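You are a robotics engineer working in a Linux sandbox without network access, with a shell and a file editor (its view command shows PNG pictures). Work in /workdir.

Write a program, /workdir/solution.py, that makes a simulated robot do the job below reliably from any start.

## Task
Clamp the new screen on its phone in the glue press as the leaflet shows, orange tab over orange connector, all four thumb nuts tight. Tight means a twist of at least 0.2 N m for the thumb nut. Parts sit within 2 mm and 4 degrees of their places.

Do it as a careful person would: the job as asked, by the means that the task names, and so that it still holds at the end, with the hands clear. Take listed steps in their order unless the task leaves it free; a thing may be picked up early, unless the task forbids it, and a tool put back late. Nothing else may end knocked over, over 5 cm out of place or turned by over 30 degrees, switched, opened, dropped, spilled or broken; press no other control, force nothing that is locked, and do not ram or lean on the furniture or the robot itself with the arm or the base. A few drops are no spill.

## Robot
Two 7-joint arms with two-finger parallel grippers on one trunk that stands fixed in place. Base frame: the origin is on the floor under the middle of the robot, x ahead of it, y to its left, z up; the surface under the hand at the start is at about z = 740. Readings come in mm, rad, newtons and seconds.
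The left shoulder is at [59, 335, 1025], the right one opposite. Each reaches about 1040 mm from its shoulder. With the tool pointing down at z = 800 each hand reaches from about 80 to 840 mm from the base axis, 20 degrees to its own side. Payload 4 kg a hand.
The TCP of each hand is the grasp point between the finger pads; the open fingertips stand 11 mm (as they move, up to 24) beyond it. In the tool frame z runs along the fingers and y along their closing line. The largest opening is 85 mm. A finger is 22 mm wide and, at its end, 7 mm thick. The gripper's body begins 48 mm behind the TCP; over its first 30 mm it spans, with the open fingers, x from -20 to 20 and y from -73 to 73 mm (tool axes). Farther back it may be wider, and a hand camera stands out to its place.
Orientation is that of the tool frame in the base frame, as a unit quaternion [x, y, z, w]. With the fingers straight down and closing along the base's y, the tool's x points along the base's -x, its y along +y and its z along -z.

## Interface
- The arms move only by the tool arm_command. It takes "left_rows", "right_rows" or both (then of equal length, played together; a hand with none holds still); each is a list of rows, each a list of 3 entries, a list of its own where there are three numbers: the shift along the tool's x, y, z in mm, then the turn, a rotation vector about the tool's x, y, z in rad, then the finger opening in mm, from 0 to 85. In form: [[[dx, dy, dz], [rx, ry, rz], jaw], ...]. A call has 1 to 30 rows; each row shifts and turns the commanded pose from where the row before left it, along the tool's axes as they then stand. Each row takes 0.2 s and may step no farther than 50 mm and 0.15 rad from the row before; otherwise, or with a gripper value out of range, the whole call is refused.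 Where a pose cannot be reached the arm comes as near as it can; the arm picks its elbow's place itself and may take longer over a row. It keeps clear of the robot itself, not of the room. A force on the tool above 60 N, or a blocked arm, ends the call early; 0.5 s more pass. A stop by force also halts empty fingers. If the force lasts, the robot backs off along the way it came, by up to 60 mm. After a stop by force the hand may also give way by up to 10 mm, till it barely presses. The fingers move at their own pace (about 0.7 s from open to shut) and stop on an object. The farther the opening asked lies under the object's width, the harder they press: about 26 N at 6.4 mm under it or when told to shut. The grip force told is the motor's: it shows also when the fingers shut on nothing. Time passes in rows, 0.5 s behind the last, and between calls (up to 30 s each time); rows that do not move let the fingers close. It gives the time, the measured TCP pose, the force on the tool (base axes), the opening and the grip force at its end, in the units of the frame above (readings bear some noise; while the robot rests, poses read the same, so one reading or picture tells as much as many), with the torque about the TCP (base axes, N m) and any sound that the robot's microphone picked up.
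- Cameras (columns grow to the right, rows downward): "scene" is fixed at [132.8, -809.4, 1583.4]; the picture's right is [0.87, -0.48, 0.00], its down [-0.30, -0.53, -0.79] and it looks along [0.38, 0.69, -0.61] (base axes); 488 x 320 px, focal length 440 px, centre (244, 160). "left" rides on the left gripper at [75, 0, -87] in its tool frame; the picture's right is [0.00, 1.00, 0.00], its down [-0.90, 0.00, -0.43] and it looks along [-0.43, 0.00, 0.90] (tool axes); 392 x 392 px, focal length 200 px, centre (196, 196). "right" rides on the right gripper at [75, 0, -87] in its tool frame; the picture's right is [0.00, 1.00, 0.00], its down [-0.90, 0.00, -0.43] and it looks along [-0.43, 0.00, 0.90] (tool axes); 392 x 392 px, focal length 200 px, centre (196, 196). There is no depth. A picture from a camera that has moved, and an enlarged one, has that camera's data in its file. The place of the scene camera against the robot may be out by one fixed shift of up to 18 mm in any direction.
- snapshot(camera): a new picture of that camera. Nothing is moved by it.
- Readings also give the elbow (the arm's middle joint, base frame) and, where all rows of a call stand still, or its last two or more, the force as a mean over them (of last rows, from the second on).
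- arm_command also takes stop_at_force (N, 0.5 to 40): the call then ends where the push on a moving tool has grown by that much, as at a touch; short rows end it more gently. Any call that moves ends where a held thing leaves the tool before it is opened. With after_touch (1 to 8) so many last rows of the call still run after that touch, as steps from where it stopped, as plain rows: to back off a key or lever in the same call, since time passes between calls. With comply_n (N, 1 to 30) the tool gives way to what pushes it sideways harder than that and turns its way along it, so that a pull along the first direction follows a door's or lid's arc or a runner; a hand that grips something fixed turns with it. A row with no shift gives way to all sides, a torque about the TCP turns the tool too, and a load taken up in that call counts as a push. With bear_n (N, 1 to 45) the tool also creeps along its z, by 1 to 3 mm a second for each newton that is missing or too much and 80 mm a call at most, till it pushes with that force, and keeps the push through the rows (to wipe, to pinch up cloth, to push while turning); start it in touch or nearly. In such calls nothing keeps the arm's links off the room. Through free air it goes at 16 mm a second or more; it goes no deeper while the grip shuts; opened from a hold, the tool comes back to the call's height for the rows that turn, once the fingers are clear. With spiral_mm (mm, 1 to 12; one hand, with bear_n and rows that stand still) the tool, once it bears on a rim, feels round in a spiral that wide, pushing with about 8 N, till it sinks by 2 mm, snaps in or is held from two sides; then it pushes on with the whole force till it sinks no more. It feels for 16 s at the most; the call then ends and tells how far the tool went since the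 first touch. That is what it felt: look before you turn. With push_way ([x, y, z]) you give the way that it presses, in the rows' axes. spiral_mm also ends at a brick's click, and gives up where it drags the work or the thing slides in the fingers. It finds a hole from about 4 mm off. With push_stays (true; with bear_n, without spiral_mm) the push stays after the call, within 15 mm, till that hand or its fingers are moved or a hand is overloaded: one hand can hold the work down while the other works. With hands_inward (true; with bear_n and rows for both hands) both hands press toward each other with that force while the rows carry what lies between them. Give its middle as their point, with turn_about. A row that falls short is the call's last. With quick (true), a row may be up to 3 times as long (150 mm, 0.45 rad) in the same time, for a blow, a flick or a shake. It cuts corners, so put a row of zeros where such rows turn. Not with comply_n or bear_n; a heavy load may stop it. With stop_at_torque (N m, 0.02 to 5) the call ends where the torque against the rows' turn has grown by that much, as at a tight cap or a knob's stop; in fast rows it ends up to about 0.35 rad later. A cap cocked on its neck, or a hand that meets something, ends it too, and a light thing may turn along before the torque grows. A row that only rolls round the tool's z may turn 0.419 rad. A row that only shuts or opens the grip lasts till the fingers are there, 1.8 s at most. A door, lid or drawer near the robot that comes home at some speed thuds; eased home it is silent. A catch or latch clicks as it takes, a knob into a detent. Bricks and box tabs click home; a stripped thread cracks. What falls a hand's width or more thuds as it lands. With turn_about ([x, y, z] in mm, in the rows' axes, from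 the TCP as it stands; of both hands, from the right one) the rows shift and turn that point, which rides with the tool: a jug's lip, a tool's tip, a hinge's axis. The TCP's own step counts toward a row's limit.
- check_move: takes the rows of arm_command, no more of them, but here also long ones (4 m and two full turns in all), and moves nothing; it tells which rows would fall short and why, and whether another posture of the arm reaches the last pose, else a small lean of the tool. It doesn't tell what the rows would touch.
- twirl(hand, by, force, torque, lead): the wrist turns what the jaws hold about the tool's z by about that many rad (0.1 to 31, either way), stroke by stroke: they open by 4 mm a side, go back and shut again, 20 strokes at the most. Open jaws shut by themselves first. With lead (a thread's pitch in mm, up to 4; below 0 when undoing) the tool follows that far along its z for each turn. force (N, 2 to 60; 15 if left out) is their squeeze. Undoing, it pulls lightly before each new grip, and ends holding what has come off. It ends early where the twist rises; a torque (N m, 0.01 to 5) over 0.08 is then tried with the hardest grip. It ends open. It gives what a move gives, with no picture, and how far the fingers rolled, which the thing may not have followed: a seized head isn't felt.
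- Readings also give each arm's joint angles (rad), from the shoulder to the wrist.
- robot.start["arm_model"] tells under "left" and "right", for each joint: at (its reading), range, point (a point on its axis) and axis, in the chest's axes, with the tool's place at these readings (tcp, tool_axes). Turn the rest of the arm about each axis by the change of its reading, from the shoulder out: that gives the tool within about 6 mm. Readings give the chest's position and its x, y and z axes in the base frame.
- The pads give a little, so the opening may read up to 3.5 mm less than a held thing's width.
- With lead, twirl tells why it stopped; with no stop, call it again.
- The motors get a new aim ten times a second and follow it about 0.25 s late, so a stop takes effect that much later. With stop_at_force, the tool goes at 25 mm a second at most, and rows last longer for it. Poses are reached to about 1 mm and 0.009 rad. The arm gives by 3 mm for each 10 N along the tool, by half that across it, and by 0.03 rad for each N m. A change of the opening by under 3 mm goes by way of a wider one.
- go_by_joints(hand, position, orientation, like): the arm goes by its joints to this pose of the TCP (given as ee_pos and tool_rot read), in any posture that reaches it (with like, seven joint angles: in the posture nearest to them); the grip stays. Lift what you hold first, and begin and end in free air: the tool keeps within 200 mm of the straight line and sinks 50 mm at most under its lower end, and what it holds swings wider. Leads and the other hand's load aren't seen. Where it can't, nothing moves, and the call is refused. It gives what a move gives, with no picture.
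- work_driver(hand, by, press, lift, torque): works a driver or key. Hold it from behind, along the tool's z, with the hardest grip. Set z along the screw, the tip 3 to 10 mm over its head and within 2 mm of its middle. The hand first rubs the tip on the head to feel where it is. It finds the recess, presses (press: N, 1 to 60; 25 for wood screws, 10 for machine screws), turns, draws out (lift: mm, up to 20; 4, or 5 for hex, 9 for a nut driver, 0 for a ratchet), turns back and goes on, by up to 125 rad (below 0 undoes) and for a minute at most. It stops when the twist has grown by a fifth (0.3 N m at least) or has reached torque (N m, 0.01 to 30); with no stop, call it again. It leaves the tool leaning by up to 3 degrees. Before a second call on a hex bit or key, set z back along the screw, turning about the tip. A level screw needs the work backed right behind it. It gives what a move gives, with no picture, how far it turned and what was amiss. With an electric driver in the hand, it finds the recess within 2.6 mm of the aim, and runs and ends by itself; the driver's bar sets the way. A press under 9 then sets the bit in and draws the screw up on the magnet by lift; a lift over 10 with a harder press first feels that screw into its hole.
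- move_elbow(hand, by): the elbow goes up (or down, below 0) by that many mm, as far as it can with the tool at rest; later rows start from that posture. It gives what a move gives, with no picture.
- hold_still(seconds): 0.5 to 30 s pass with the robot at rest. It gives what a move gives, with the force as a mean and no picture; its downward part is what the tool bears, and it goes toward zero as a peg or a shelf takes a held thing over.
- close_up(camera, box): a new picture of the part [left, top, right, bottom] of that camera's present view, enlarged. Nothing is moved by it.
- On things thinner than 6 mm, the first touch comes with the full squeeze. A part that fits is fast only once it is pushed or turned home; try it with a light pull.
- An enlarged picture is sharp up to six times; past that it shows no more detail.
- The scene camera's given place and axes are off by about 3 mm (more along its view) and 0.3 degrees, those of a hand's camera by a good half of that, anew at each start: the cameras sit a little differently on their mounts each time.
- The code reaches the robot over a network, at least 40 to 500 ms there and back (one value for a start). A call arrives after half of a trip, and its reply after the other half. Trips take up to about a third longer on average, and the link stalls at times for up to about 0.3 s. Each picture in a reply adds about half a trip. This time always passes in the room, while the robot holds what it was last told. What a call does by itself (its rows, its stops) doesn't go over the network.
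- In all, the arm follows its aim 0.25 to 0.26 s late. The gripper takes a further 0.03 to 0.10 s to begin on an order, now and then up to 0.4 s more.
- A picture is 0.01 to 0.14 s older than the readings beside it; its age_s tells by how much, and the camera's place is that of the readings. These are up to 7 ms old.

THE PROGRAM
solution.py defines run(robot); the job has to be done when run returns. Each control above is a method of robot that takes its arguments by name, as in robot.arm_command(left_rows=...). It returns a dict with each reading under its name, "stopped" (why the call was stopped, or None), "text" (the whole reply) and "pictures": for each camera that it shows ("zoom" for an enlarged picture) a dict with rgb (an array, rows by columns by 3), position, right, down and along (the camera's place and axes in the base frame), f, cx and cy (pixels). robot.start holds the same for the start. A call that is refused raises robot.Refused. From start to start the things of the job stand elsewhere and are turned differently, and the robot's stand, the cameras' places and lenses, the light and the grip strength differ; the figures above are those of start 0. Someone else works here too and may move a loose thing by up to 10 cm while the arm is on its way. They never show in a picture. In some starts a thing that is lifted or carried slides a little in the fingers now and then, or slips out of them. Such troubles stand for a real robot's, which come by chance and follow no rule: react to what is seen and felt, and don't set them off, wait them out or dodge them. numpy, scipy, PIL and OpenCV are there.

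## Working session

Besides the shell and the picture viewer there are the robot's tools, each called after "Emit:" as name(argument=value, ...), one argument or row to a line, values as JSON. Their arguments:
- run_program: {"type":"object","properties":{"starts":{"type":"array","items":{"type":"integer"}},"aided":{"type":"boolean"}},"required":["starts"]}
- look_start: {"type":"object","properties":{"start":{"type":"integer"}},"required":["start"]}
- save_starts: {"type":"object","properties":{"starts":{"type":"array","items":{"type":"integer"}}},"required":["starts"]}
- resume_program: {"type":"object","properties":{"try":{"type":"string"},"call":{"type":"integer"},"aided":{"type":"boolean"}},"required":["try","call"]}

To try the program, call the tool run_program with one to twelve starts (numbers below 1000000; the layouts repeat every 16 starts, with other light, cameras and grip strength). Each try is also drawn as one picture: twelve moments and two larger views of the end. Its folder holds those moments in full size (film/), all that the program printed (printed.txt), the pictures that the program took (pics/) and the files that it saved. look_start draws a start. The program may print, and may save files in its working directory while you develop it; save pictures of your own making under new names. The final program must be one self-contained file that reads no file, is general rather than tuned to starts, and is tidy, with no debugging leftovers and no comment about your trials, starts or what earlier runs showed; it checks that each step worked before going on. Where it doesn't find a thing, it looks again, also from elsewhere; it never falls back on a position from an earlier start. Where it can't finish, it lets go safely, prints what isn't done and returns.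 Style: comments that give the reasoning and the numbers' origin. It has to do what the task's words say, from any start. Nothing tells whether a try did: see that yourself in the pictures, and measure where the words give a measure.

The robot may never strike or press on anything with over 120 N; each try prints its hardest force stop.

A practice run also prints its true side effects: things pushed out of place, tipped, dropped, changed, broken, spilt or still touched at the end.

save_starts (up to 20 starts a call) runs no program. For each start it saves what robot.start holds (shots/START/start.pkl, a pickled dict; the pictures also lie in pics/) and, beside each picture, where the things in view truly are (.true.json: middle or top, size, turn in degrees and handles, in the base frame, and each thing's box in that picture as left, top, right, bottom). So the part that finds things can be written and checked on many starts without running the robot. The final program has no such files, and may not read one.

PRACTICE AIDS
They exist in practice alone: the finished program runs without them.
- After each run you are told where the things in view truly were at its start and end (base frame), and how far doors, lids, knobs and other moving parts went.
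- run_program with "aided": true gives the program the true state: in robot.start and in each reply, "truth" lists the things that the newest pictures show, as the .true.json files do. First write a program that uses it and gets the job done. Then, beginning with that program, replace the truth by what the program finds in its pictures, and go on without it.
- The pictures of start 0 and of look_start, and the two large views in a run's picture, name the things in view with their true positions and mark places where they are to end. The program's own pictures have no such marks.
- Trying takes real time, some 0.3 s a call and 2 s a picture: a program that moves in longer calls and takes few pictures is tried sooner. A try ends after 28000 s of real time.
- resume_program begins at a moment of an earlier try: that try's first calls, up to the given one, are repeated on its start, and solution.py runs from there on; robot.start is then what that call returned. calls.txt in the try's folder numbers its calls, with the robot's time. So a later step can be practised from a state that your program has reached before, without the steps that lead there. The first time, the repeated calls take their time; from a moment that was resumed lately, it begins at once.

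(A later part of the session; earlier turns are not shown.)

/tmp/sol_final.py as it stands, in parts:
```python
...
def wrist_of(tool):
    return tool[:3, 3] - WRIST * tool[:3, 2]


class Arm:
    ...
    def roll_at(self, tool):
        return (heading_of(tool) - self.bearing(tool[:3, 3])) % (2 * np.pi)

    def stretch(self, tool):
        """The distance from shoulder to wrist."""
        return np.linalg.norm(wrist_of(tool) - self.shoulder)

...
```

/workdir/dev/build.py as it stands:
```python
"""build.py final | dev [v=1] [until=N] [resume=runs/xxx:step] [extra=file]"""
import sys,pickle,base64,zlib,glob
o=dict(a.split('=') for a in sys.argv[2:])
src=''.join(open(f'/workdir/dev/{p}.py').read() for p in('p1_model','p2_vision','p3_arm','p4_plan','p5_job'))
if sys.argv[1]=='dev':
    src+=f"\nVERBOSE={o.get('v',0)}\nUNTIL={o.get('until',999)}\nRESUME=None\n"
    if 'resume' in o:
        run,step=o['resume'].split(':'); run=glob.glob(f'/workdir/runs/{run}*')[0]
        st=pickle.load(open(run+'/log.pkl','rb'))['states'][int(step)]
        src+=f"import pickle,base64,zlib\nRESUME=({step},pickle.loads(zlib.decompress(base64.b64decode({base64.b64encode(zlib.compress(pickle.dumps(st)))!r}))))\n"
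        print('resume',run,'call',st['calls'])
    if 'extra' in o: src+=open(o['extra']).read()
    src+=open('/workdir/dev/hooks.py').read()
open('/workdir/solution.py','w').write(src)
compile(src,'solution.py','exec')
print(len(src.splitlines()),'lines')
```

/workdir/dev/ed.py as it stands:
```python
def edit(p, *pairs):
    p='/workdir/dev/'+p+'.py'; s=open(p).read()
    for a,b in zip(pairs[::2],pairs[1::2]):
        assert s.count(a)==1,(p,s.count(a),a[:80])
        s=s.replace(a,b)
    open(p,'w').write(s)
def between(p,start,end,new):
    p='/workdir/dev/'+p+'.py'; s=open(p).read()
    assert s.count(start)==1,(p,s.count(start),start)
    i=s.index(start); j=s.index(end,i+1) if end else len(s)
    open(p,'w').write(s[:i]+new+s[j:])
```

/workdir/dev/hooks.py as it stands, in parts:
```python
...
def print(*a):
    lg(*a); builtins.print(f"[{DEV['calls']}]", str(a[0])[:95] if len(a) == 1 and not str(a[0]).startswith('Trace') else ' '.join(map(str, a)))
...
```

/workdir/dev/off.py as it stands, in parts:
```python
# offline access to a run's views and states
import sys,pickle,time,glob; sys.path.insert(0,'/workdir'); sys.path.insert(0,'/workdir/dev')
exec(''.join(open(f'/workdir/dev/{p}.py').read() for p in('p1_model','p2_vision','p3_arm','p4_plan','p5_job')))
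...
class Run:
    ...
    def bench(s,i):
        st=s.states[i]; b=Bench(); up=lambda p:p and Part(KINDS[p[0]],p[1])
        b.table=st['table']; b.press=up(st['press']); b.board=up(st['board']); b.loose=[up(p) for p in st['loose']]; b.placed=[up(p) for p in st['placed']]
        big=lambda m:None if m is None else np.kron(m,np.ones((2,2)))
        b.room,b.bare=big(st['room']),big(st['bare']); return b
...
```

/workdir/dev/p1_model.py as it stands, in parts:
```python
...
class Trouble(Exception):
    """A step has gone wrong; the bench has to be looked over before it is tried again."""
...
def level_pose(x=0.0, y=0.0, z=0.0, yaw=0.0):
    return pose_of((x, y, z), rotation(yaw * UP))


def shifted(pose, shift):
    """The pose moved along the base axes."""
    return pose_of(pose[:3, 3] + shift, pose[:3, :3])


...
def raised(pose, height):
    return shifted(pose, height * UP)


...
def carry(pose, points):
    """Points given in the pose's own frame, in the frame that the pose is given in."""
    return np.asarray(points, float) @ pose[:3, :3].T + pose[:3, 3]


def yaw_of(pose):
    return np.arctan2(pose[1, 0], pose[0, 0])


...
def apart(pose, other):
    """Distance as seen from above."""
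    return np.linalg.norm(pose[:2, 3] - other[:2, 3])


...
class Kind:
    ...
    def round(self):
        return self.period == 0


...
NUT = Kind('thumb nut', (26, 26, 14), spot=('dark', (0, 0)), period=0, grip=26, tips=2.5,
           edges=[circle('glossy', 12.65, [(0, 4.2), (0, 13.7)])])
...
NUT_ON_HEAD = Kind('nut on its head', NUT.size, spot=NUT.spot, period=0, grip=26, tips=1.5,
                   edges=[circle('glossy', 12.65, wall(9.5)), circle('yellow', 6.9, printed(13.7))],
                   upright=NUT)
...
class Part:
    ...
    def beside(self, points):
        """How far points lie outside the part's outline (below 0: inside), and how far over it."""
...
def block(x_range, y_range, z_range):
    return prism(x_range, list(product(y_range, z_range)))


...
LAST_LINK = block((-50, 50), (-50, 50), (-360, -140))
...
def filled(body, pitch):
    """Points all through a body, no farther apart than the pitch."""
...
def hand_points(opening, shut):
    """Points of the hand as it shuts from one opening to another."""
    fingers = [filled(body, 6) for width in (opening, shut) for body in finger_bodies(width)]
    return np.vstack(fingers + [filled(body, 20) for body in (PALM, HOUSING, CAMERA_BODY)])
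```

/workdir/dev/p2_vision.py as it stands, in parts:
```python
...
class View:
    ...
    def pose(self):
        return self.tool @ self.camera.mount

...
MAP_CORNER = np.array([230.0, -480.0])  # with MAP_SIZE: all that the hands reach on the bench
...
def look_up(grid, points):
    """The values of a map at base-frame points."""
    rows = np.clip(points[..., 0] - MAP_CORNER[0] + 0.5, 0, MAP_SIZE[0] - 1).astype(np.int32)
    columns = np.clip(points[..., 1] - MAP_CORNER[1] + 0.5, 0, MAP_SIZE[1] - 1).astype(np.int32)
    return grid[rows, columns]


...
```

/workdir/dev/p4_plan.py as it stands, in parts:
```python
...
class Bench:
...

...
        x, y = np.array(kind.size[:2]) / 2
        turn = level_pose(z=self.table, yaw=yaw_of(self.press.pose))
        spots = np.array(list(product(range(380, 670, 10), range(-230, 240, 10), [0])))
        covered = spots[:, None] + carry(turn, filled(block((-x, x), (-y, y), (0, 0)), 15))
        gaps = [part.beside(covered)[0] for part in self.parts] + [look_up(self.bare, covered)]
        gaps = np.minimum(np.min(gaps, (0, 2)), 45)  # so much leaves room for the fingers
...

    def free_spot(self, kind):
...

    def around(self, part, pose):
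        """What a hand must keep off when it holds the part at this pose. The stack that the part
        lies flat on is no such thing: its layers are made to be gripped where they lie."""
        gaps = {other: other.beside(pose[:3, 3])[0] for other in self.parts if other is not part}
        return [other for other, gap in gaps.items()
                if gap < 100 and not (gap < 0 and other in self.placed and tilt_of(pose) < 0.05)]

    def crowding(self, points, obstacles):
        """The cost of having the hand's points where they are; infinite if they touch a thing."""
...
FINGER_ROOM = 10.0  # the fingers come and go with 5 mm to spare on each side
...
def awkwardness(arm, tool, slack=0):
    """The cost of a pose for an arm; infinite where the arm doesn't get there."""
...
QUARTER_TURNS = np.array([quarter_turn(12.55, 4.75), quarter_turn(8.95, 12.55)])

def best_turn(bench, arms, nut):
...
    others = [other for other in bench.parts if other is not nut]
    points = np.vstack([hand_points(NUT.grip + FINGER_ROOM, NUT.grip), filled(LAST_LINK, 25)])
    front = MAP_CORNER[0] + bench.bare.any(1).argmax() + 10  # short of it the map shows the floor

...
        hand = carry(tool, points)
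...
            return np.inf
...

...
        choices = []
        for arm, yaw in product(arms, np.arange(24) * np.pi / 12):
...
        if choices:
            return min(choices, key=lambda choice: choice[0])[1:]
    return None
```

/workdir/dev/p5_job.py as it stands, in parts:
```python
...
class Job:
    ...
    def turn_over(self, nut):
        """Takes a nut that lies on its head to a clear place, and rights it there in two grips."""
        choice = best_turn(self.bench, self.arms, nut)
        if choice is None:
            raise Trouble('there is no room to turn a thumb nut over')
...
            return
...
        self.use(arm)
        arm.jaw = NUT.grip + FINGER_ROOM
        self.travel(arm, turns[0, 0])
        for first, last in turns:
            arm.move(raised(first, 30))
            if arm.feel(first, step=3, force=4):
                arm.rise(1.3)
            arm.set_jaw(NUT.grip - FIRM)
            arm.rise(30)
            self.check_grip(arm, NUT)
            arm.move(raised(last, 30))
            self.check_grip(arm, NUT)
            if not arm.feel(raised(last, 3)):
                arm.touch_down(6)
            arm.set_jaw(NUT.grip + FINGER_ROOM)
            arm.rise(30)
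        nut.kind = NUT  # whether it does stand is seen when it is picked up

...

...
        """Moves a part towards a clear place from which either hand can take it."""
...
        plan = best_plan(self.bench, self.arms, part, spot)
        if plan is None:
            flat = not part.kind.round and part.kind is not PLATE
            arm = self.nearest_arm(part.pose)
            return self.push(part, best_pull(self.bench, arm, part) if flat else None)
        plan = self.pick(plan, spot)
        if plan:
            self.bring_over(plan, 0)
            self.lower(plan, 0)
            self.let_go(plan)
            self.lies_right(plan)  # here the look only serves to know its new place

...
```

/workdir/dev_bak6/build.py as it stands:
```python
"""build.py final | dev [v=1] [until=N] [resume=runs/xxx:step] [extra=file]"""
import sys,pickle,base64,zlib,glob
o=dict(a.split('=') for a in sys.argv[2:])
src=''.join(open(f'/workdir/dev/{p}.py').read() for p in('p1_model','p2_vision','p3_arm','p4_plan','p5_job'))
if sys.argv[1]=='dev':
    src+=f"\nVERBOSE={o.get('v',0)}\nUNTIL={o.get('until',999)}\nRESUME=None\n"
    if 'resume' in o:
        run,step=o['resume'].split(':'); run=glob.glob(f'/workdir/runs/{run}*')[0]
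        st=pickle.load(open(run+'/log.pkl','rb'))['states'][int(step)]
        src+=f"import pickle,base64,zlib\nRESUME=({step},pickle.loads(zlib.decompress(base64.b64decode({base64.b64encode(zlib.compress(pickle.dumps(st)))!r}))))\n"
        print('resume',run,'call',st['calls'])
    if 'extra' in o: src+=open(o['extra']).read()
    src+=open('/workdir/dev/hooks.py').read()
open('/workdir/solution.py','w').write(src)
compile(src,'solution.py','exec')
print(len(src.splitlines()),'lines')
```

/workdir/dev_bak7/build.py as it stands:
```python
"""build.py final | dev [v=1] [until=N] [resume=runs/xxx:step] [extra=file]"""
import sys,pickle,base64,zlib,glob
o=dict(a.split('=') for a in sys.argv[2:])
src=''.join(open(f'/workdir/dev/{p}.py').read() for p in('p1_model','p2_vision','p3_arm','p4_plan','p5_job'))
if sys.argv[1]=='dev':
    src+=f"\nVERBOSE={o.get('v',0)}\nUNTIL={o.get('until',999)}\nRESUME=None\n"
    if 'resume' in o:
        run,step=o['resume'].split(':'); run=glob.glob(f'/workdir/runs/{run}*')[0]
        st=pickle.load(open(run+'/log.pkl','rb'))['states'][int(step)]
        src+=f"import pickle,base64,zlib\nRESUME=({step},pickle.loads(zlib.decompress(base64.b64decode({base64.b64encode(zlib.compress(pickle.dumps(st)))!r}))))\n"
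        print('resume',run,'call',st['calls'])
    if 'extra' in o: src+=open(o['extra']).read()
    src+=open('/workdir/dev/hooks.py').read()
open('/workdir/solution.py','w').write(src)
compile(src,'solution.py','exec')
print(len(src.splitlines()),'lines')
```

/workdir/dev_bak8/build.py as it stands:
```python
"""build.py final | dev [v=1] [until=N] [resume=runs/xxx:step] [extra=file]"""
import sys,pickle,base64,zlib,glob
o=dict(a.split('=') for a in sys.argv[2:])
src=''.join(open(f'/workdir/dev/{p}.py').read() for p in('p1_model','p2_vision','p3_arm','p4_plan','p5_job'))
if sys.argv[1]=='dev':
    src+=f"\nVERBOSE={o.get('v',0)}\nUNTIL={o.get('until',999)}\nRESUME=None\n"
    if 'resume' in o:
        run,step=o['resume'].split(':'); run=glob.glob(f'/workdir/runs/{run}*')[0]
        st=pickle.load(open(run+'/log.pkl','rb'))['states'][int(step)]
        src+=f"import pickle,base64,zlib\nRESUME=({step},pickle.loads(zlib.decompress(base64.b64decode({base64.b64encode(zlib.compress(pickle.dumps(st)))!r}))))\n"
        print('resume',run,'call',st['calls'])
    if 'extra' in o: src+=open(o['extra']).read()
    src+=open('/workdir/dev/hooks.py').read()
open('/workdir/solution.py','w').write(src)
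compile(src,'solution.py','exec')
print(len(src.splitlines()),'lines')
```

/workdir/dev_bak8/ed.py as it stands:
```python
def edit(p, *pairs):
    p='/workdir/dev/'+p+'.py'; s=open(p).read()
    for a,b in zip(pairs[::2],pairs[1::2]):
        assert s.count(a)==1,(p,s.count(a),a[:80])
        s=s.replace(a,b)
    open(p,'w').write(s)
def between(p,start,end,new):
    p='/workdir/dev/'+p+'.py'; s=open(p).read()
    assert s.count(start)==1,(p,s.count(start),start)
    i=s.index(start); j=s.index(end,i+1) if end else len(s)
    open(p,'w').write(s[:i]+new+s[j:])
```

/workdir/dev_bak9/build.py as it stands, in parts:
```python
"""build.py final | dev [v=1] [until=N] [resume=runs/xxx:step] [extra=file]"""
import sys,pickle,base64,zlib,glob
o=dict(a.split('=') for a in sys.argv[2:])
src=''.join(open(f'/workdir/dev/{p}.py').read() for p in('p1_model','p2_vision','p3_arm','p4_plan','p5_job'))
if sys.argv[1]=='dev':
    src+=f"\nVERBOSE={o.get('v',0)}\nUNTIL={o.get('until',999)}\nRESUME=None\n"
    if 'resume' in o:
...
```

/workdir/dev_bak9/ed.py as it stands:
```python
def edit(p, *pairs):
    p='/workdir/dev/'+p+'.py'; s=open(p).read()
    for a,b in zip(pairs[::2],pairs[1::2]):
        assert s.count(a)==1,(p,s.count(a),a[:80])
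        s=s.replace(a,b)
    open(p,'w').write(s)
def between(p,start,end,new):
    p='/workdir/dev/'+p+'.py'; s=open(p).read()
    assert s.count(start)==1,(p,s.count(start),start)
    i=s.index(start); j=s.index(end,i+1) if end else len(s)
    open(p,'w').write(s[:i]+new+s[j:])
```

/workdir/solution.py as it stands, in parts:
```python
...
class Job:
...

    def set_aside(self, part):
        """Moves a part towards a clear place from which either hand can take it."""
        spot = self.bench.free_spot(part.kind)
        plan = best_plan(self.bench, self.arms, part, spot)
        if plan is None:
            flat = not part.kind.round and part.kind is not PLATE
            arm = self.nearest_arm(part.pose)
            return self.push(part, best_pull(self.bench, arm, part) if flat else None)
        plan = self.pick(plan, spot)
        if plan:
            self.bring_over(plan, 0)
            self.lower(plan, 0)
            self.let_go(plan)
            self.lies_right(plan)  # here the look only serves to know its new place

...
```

```bash
cd /workdir/dev; cat > /tmp/e4.py <<'E'
import sys; sys.path.insert(0,'/workdir/dev')
from ed import *
between('p4_plan','    def free_spot(self, kind):','    def around(','''    def free_spots(self, kind):
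        """Clear places in front of the robot, where both hands reach down, the best first."""
        x, y = np.array(kind.size[:2]) / 2
        turn = level_pose(z=self.table, yaw=yaw_of(self.press.pose))
        spots = np.array(list(product(range(380, 670, 10), range(-230, 240, 10), [0])))
        covered = spots[:, None] + carry(turn, filled(block((-x, x), (-y, y), (0, 0)), 15))
        gaps = [part.beside(covered)[0] for part in self.parts] + [look_up(self.bare, covered)]
        gaps = np.minimum(np.min(gaps, (0, 2)), 45)  # so much leaves room for the fingers
        merits = gaps - 0.02 * np.linalg.norm(spots - (540, 0, 0), axis=1)
        for _ in range(30):
            best = spots[np.argmax(merits)]
            yield shifted(turn, best)
            merits[np.linalg.norm(spots - best, axis=1) < 25] = -np.inf

    def free_spot(self, kind):
        return next(self.free_spots(kind))

''')
between('p4_plan','def best_turn(',None,'''def best_turn(bench, arms, nut):
    """For a nut on its head: an arm, and a clear place where that arm has room to turn it over
    towards the place's x. None if there is no such place."""
    others = [other for other in bench.parts if other is not nut]
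    points = np.vstack([hand_points(NUT.grip + FINGER_ROOM, NUT.grip), filled(LAST_LINK, 25)])
    front = MAP_CORNER[0] + bench.bare.any(1).argmax() + 10  # short of it the map shows the floor

    def cost(arm, tool):
        hand = carry(tool, points)
        low, over_bench = hand[hand[:, 2] < bench.top + 10], hand[hand[:, 0] > front]
        if (-arm.side * wrist_of(tool)[1] > 150  # the other arm waits on that side
                or bench.press.beside(low)[0].min() < 10
                or look_up(bench.room, over_bench).min(initial=1) < 0):
            return np.inf
        return awkwardness(arm, raised(tool, 30)) + bench.crowding(hand, others)

    for spot in bench.free_spots(nut.kind):
        choices = []
        for arm, yaw in product(arms, np.arange(24) * np.pi / 12):
            place = spot @ level_pose(yaw=yaw)
            tools = place @ QUARTER_TURNS.reshape(-1, 4, 4)
            if all(cost(arm, tool) < 4 for tool in tools):
                choices.append((sum(cost(arm, tool) for tool in tools), arm, place))
        if choices:
            return min(choices, key=lambda choice: choice[0])[1:]
    return None
''')
edit('p5_job','''        self.set_aside(nut)
        choice = best_turn(self.bench, self.arms, nut)
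        if choice is None:
            raise Trouble('there is no room to turn a thumb nut over')
        arm, turns = choice
''','''        choice = best_turn(self.bench, self.arms, nut)
        if choice is None:
            raise Trouble('there is no room to turn a thumb nut over')
        arm, place = choice
        self.set_aside(nut, place)
        if apart(nut.pose, place) > 5:
            return
        turns = level_pose(*nut.pose[:2, 3], self.bench.table, yaw_of(place)) @ QUARTER_TURNS
''','''    def set_aside(self, part):
        """Moves a part towards a clear place from which either hand can take it."""
        spot = self.bench.free_spot(part.kind)
''','''    def set_aside(self, part, spot=None):
        """Moves a part towards a clear place from which either hand can take it."""
        spot = self.bench.free_spot(part.kind) if spot is None else spot
''')
E
python3 /tmp/e4.py; awk 'length>100{print FILENAME": "FNR": "length}' p?_*.py
cat > t32.py <<'E'
from off import *
import os
def arms():
    out=[]
    for n in('left','right'):
        a=Arm.__new__(Arm); a.name=n; a.side=1 if n=='left' else -1; a.shoulder=np.array([60.,330*a.side,1025]); a.wall=520 if n=='left' else np.inf; a.roll=np.pi; out.append(a)
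    return out
for d in sorted(glob.glob('/workdir/runs/032*')+glob.glob('/workdir/runs/028*')):
    r=Run(os.path.basename(d))
    for st in (11,):
        b=r.bench(st); A=arms(); t=time.time()
        nut=Part(NUT_ON_HEAD,level_pose(700,-200,b.table))
        c=best_turn(b,A,nut)
        if c is None: print(d[-3:],st,None); continue
        a,P=c; T=P@QUARTER_TURNS
        print(d[-3:],'press',b.press.pose[:2,3].round(),'spot',P[:2,3],'bare',look_up(b.bare,P[:3,3]),a.name,'rolls',round(a.roll_at(T[0,0]),1),'wrists',wrist_of(T[0,0])[:2].round(),wrist_of(T[0,1])[:2].round(),'str',round(a.stretch(T[0,0])),round(a.stretch(T[0,1])),f'{time.time()-t:.1f}s')
E
python3 t32.py
```

```text
100 press [625.  50.] spot [450.  90.] bare 54.0 left rolls 4.8 wrists [ 316. -142.] [548. 261.] str 544 493 0.6s
101 press [725.  50.] spot [550.  80.] bare 53.0 left rolls 1.8 wrists [620. 339.] [ 499. -110.] str 566 622 0.6s
102 press [625.  50.] spot [530. -90.] bare 65.0 right rolls 1.9 wrists [340.  99.] [ 669. -229.] str 519 618 0.5s
103 press [675. 100.] spot [ 580. -110.] bare 63.0 right rolls 1.7 wrists [446. 122.] [ 679. -280.] str 600 621 0.9s
104 press [625.  50.] spot [480. 110.] bare 67.0 left rolls 2.0 wrists [480. 378.] [480. -87.] str 431 592 0.5s
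105 press [675.  50.] spot [530. 150.] bare 63.0 left rolls 4.8 wrists [ 461. -109.] [581. 340.] str 600 521 1.6s
106 press [625.  50.] spot [ 480. -120.] bare 70.0 right rolls 1.9 wrists [291.  70.] [ 619. -259.] str 469 563 0.8s
107 press [625.  50.] spot [ 490. -120.] bare 61.0 right rolls 1.9 wrists [300.  69.] [ 629. -259.] str 473 574 1.2s
108 press [675. 100.] spot [520. 100.] bare 64.0 left rolls 2.0 wrists [520. 368.] [520. -97.] str 469 628 0.5s
109 press [525.  50.] spot [400. 150.] bare 68.0 left rolls 1.5 wrists [534. 382.] [302. -21.] str 484 426 1.9s
t98 press [675. 100.] spot [530. -40.] bare 52.0 right rolls 5.0 wrists [ 719. -230.] [391. 100.] str 672 543 1.9s
t99 press [625. 100.] spot [460. -30.] bare 63.0 right rolls 4.9 wrists [ 649. -220.] [321. 109.] str 605 511 2.2s
134 press [625.  50.] spot [520. -90.] bare 62.0 right rolls 1.9 wrists [330.  99.] [ 659. -229.] str 514 608 0.6s
135 press [675. 100.] spot [ 580. -110.] bare 62.0 right rolls 1.9 wrists [390.  80.] [ 719. -249.] str 533 664 0.9s
136 press [625.  50.] spot [480. 110.] bare 67.0 left rolls 2.0 wrists [480. 378.] [480. -87.] str 431 592 0.6s
137 press [675.  50.] spot [530. 150.] bare 63.0 left rolls 1.9 wrists [531. 418.] [530. -47.] str 486 602 1.6s
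138 press [625.  50.] spot [ 480. -120.] bare 69.0 right rolls 1.9 wrists [291.  70.] [ 619. -259.] str 469 563 1.0s
139 press [625.  50.] spot [ 490. -120.] bare 62.0 right rolls 1.6 wrists [357. 113.] [ 588. -291.] str 539 529 1.4s
140 press [675. 100.] spot [520. 100.] bare 64.0 left rolls 2.0 wrists [519. 368.] [521. -97.] str 468 628 0.6s
141 press [525.  50.] spot [400. 150.] bare 67.0 left rolls 5.0 wrists [ 330. -109.] [451. 340.] str 522 391 2.0s
142 press [625.  50.] spot [ 560. -130.] bare 63.0 right rolls 2.2 wrists [328.   4.] [ 730. -229.] str 437 678 1.3s
143 press [675. 100.] spot [540. -70.] bare 58.0 right rolls 4.8 wrists [ 674. -302.] [442. 100.] str 620 575 1.2s
144 press [675. 100.] spot [540. -70.] bare 58.0 right rolls 4.8 wrists [ 674. -302.] [442. 101.] str 620 576 1.1s
145 press [625. 150.] spot [460.   0.] bare 62.0 right rolls 4.8 wrists [ 650. -189.] [321. 139.] str 612 536 1.1s
```

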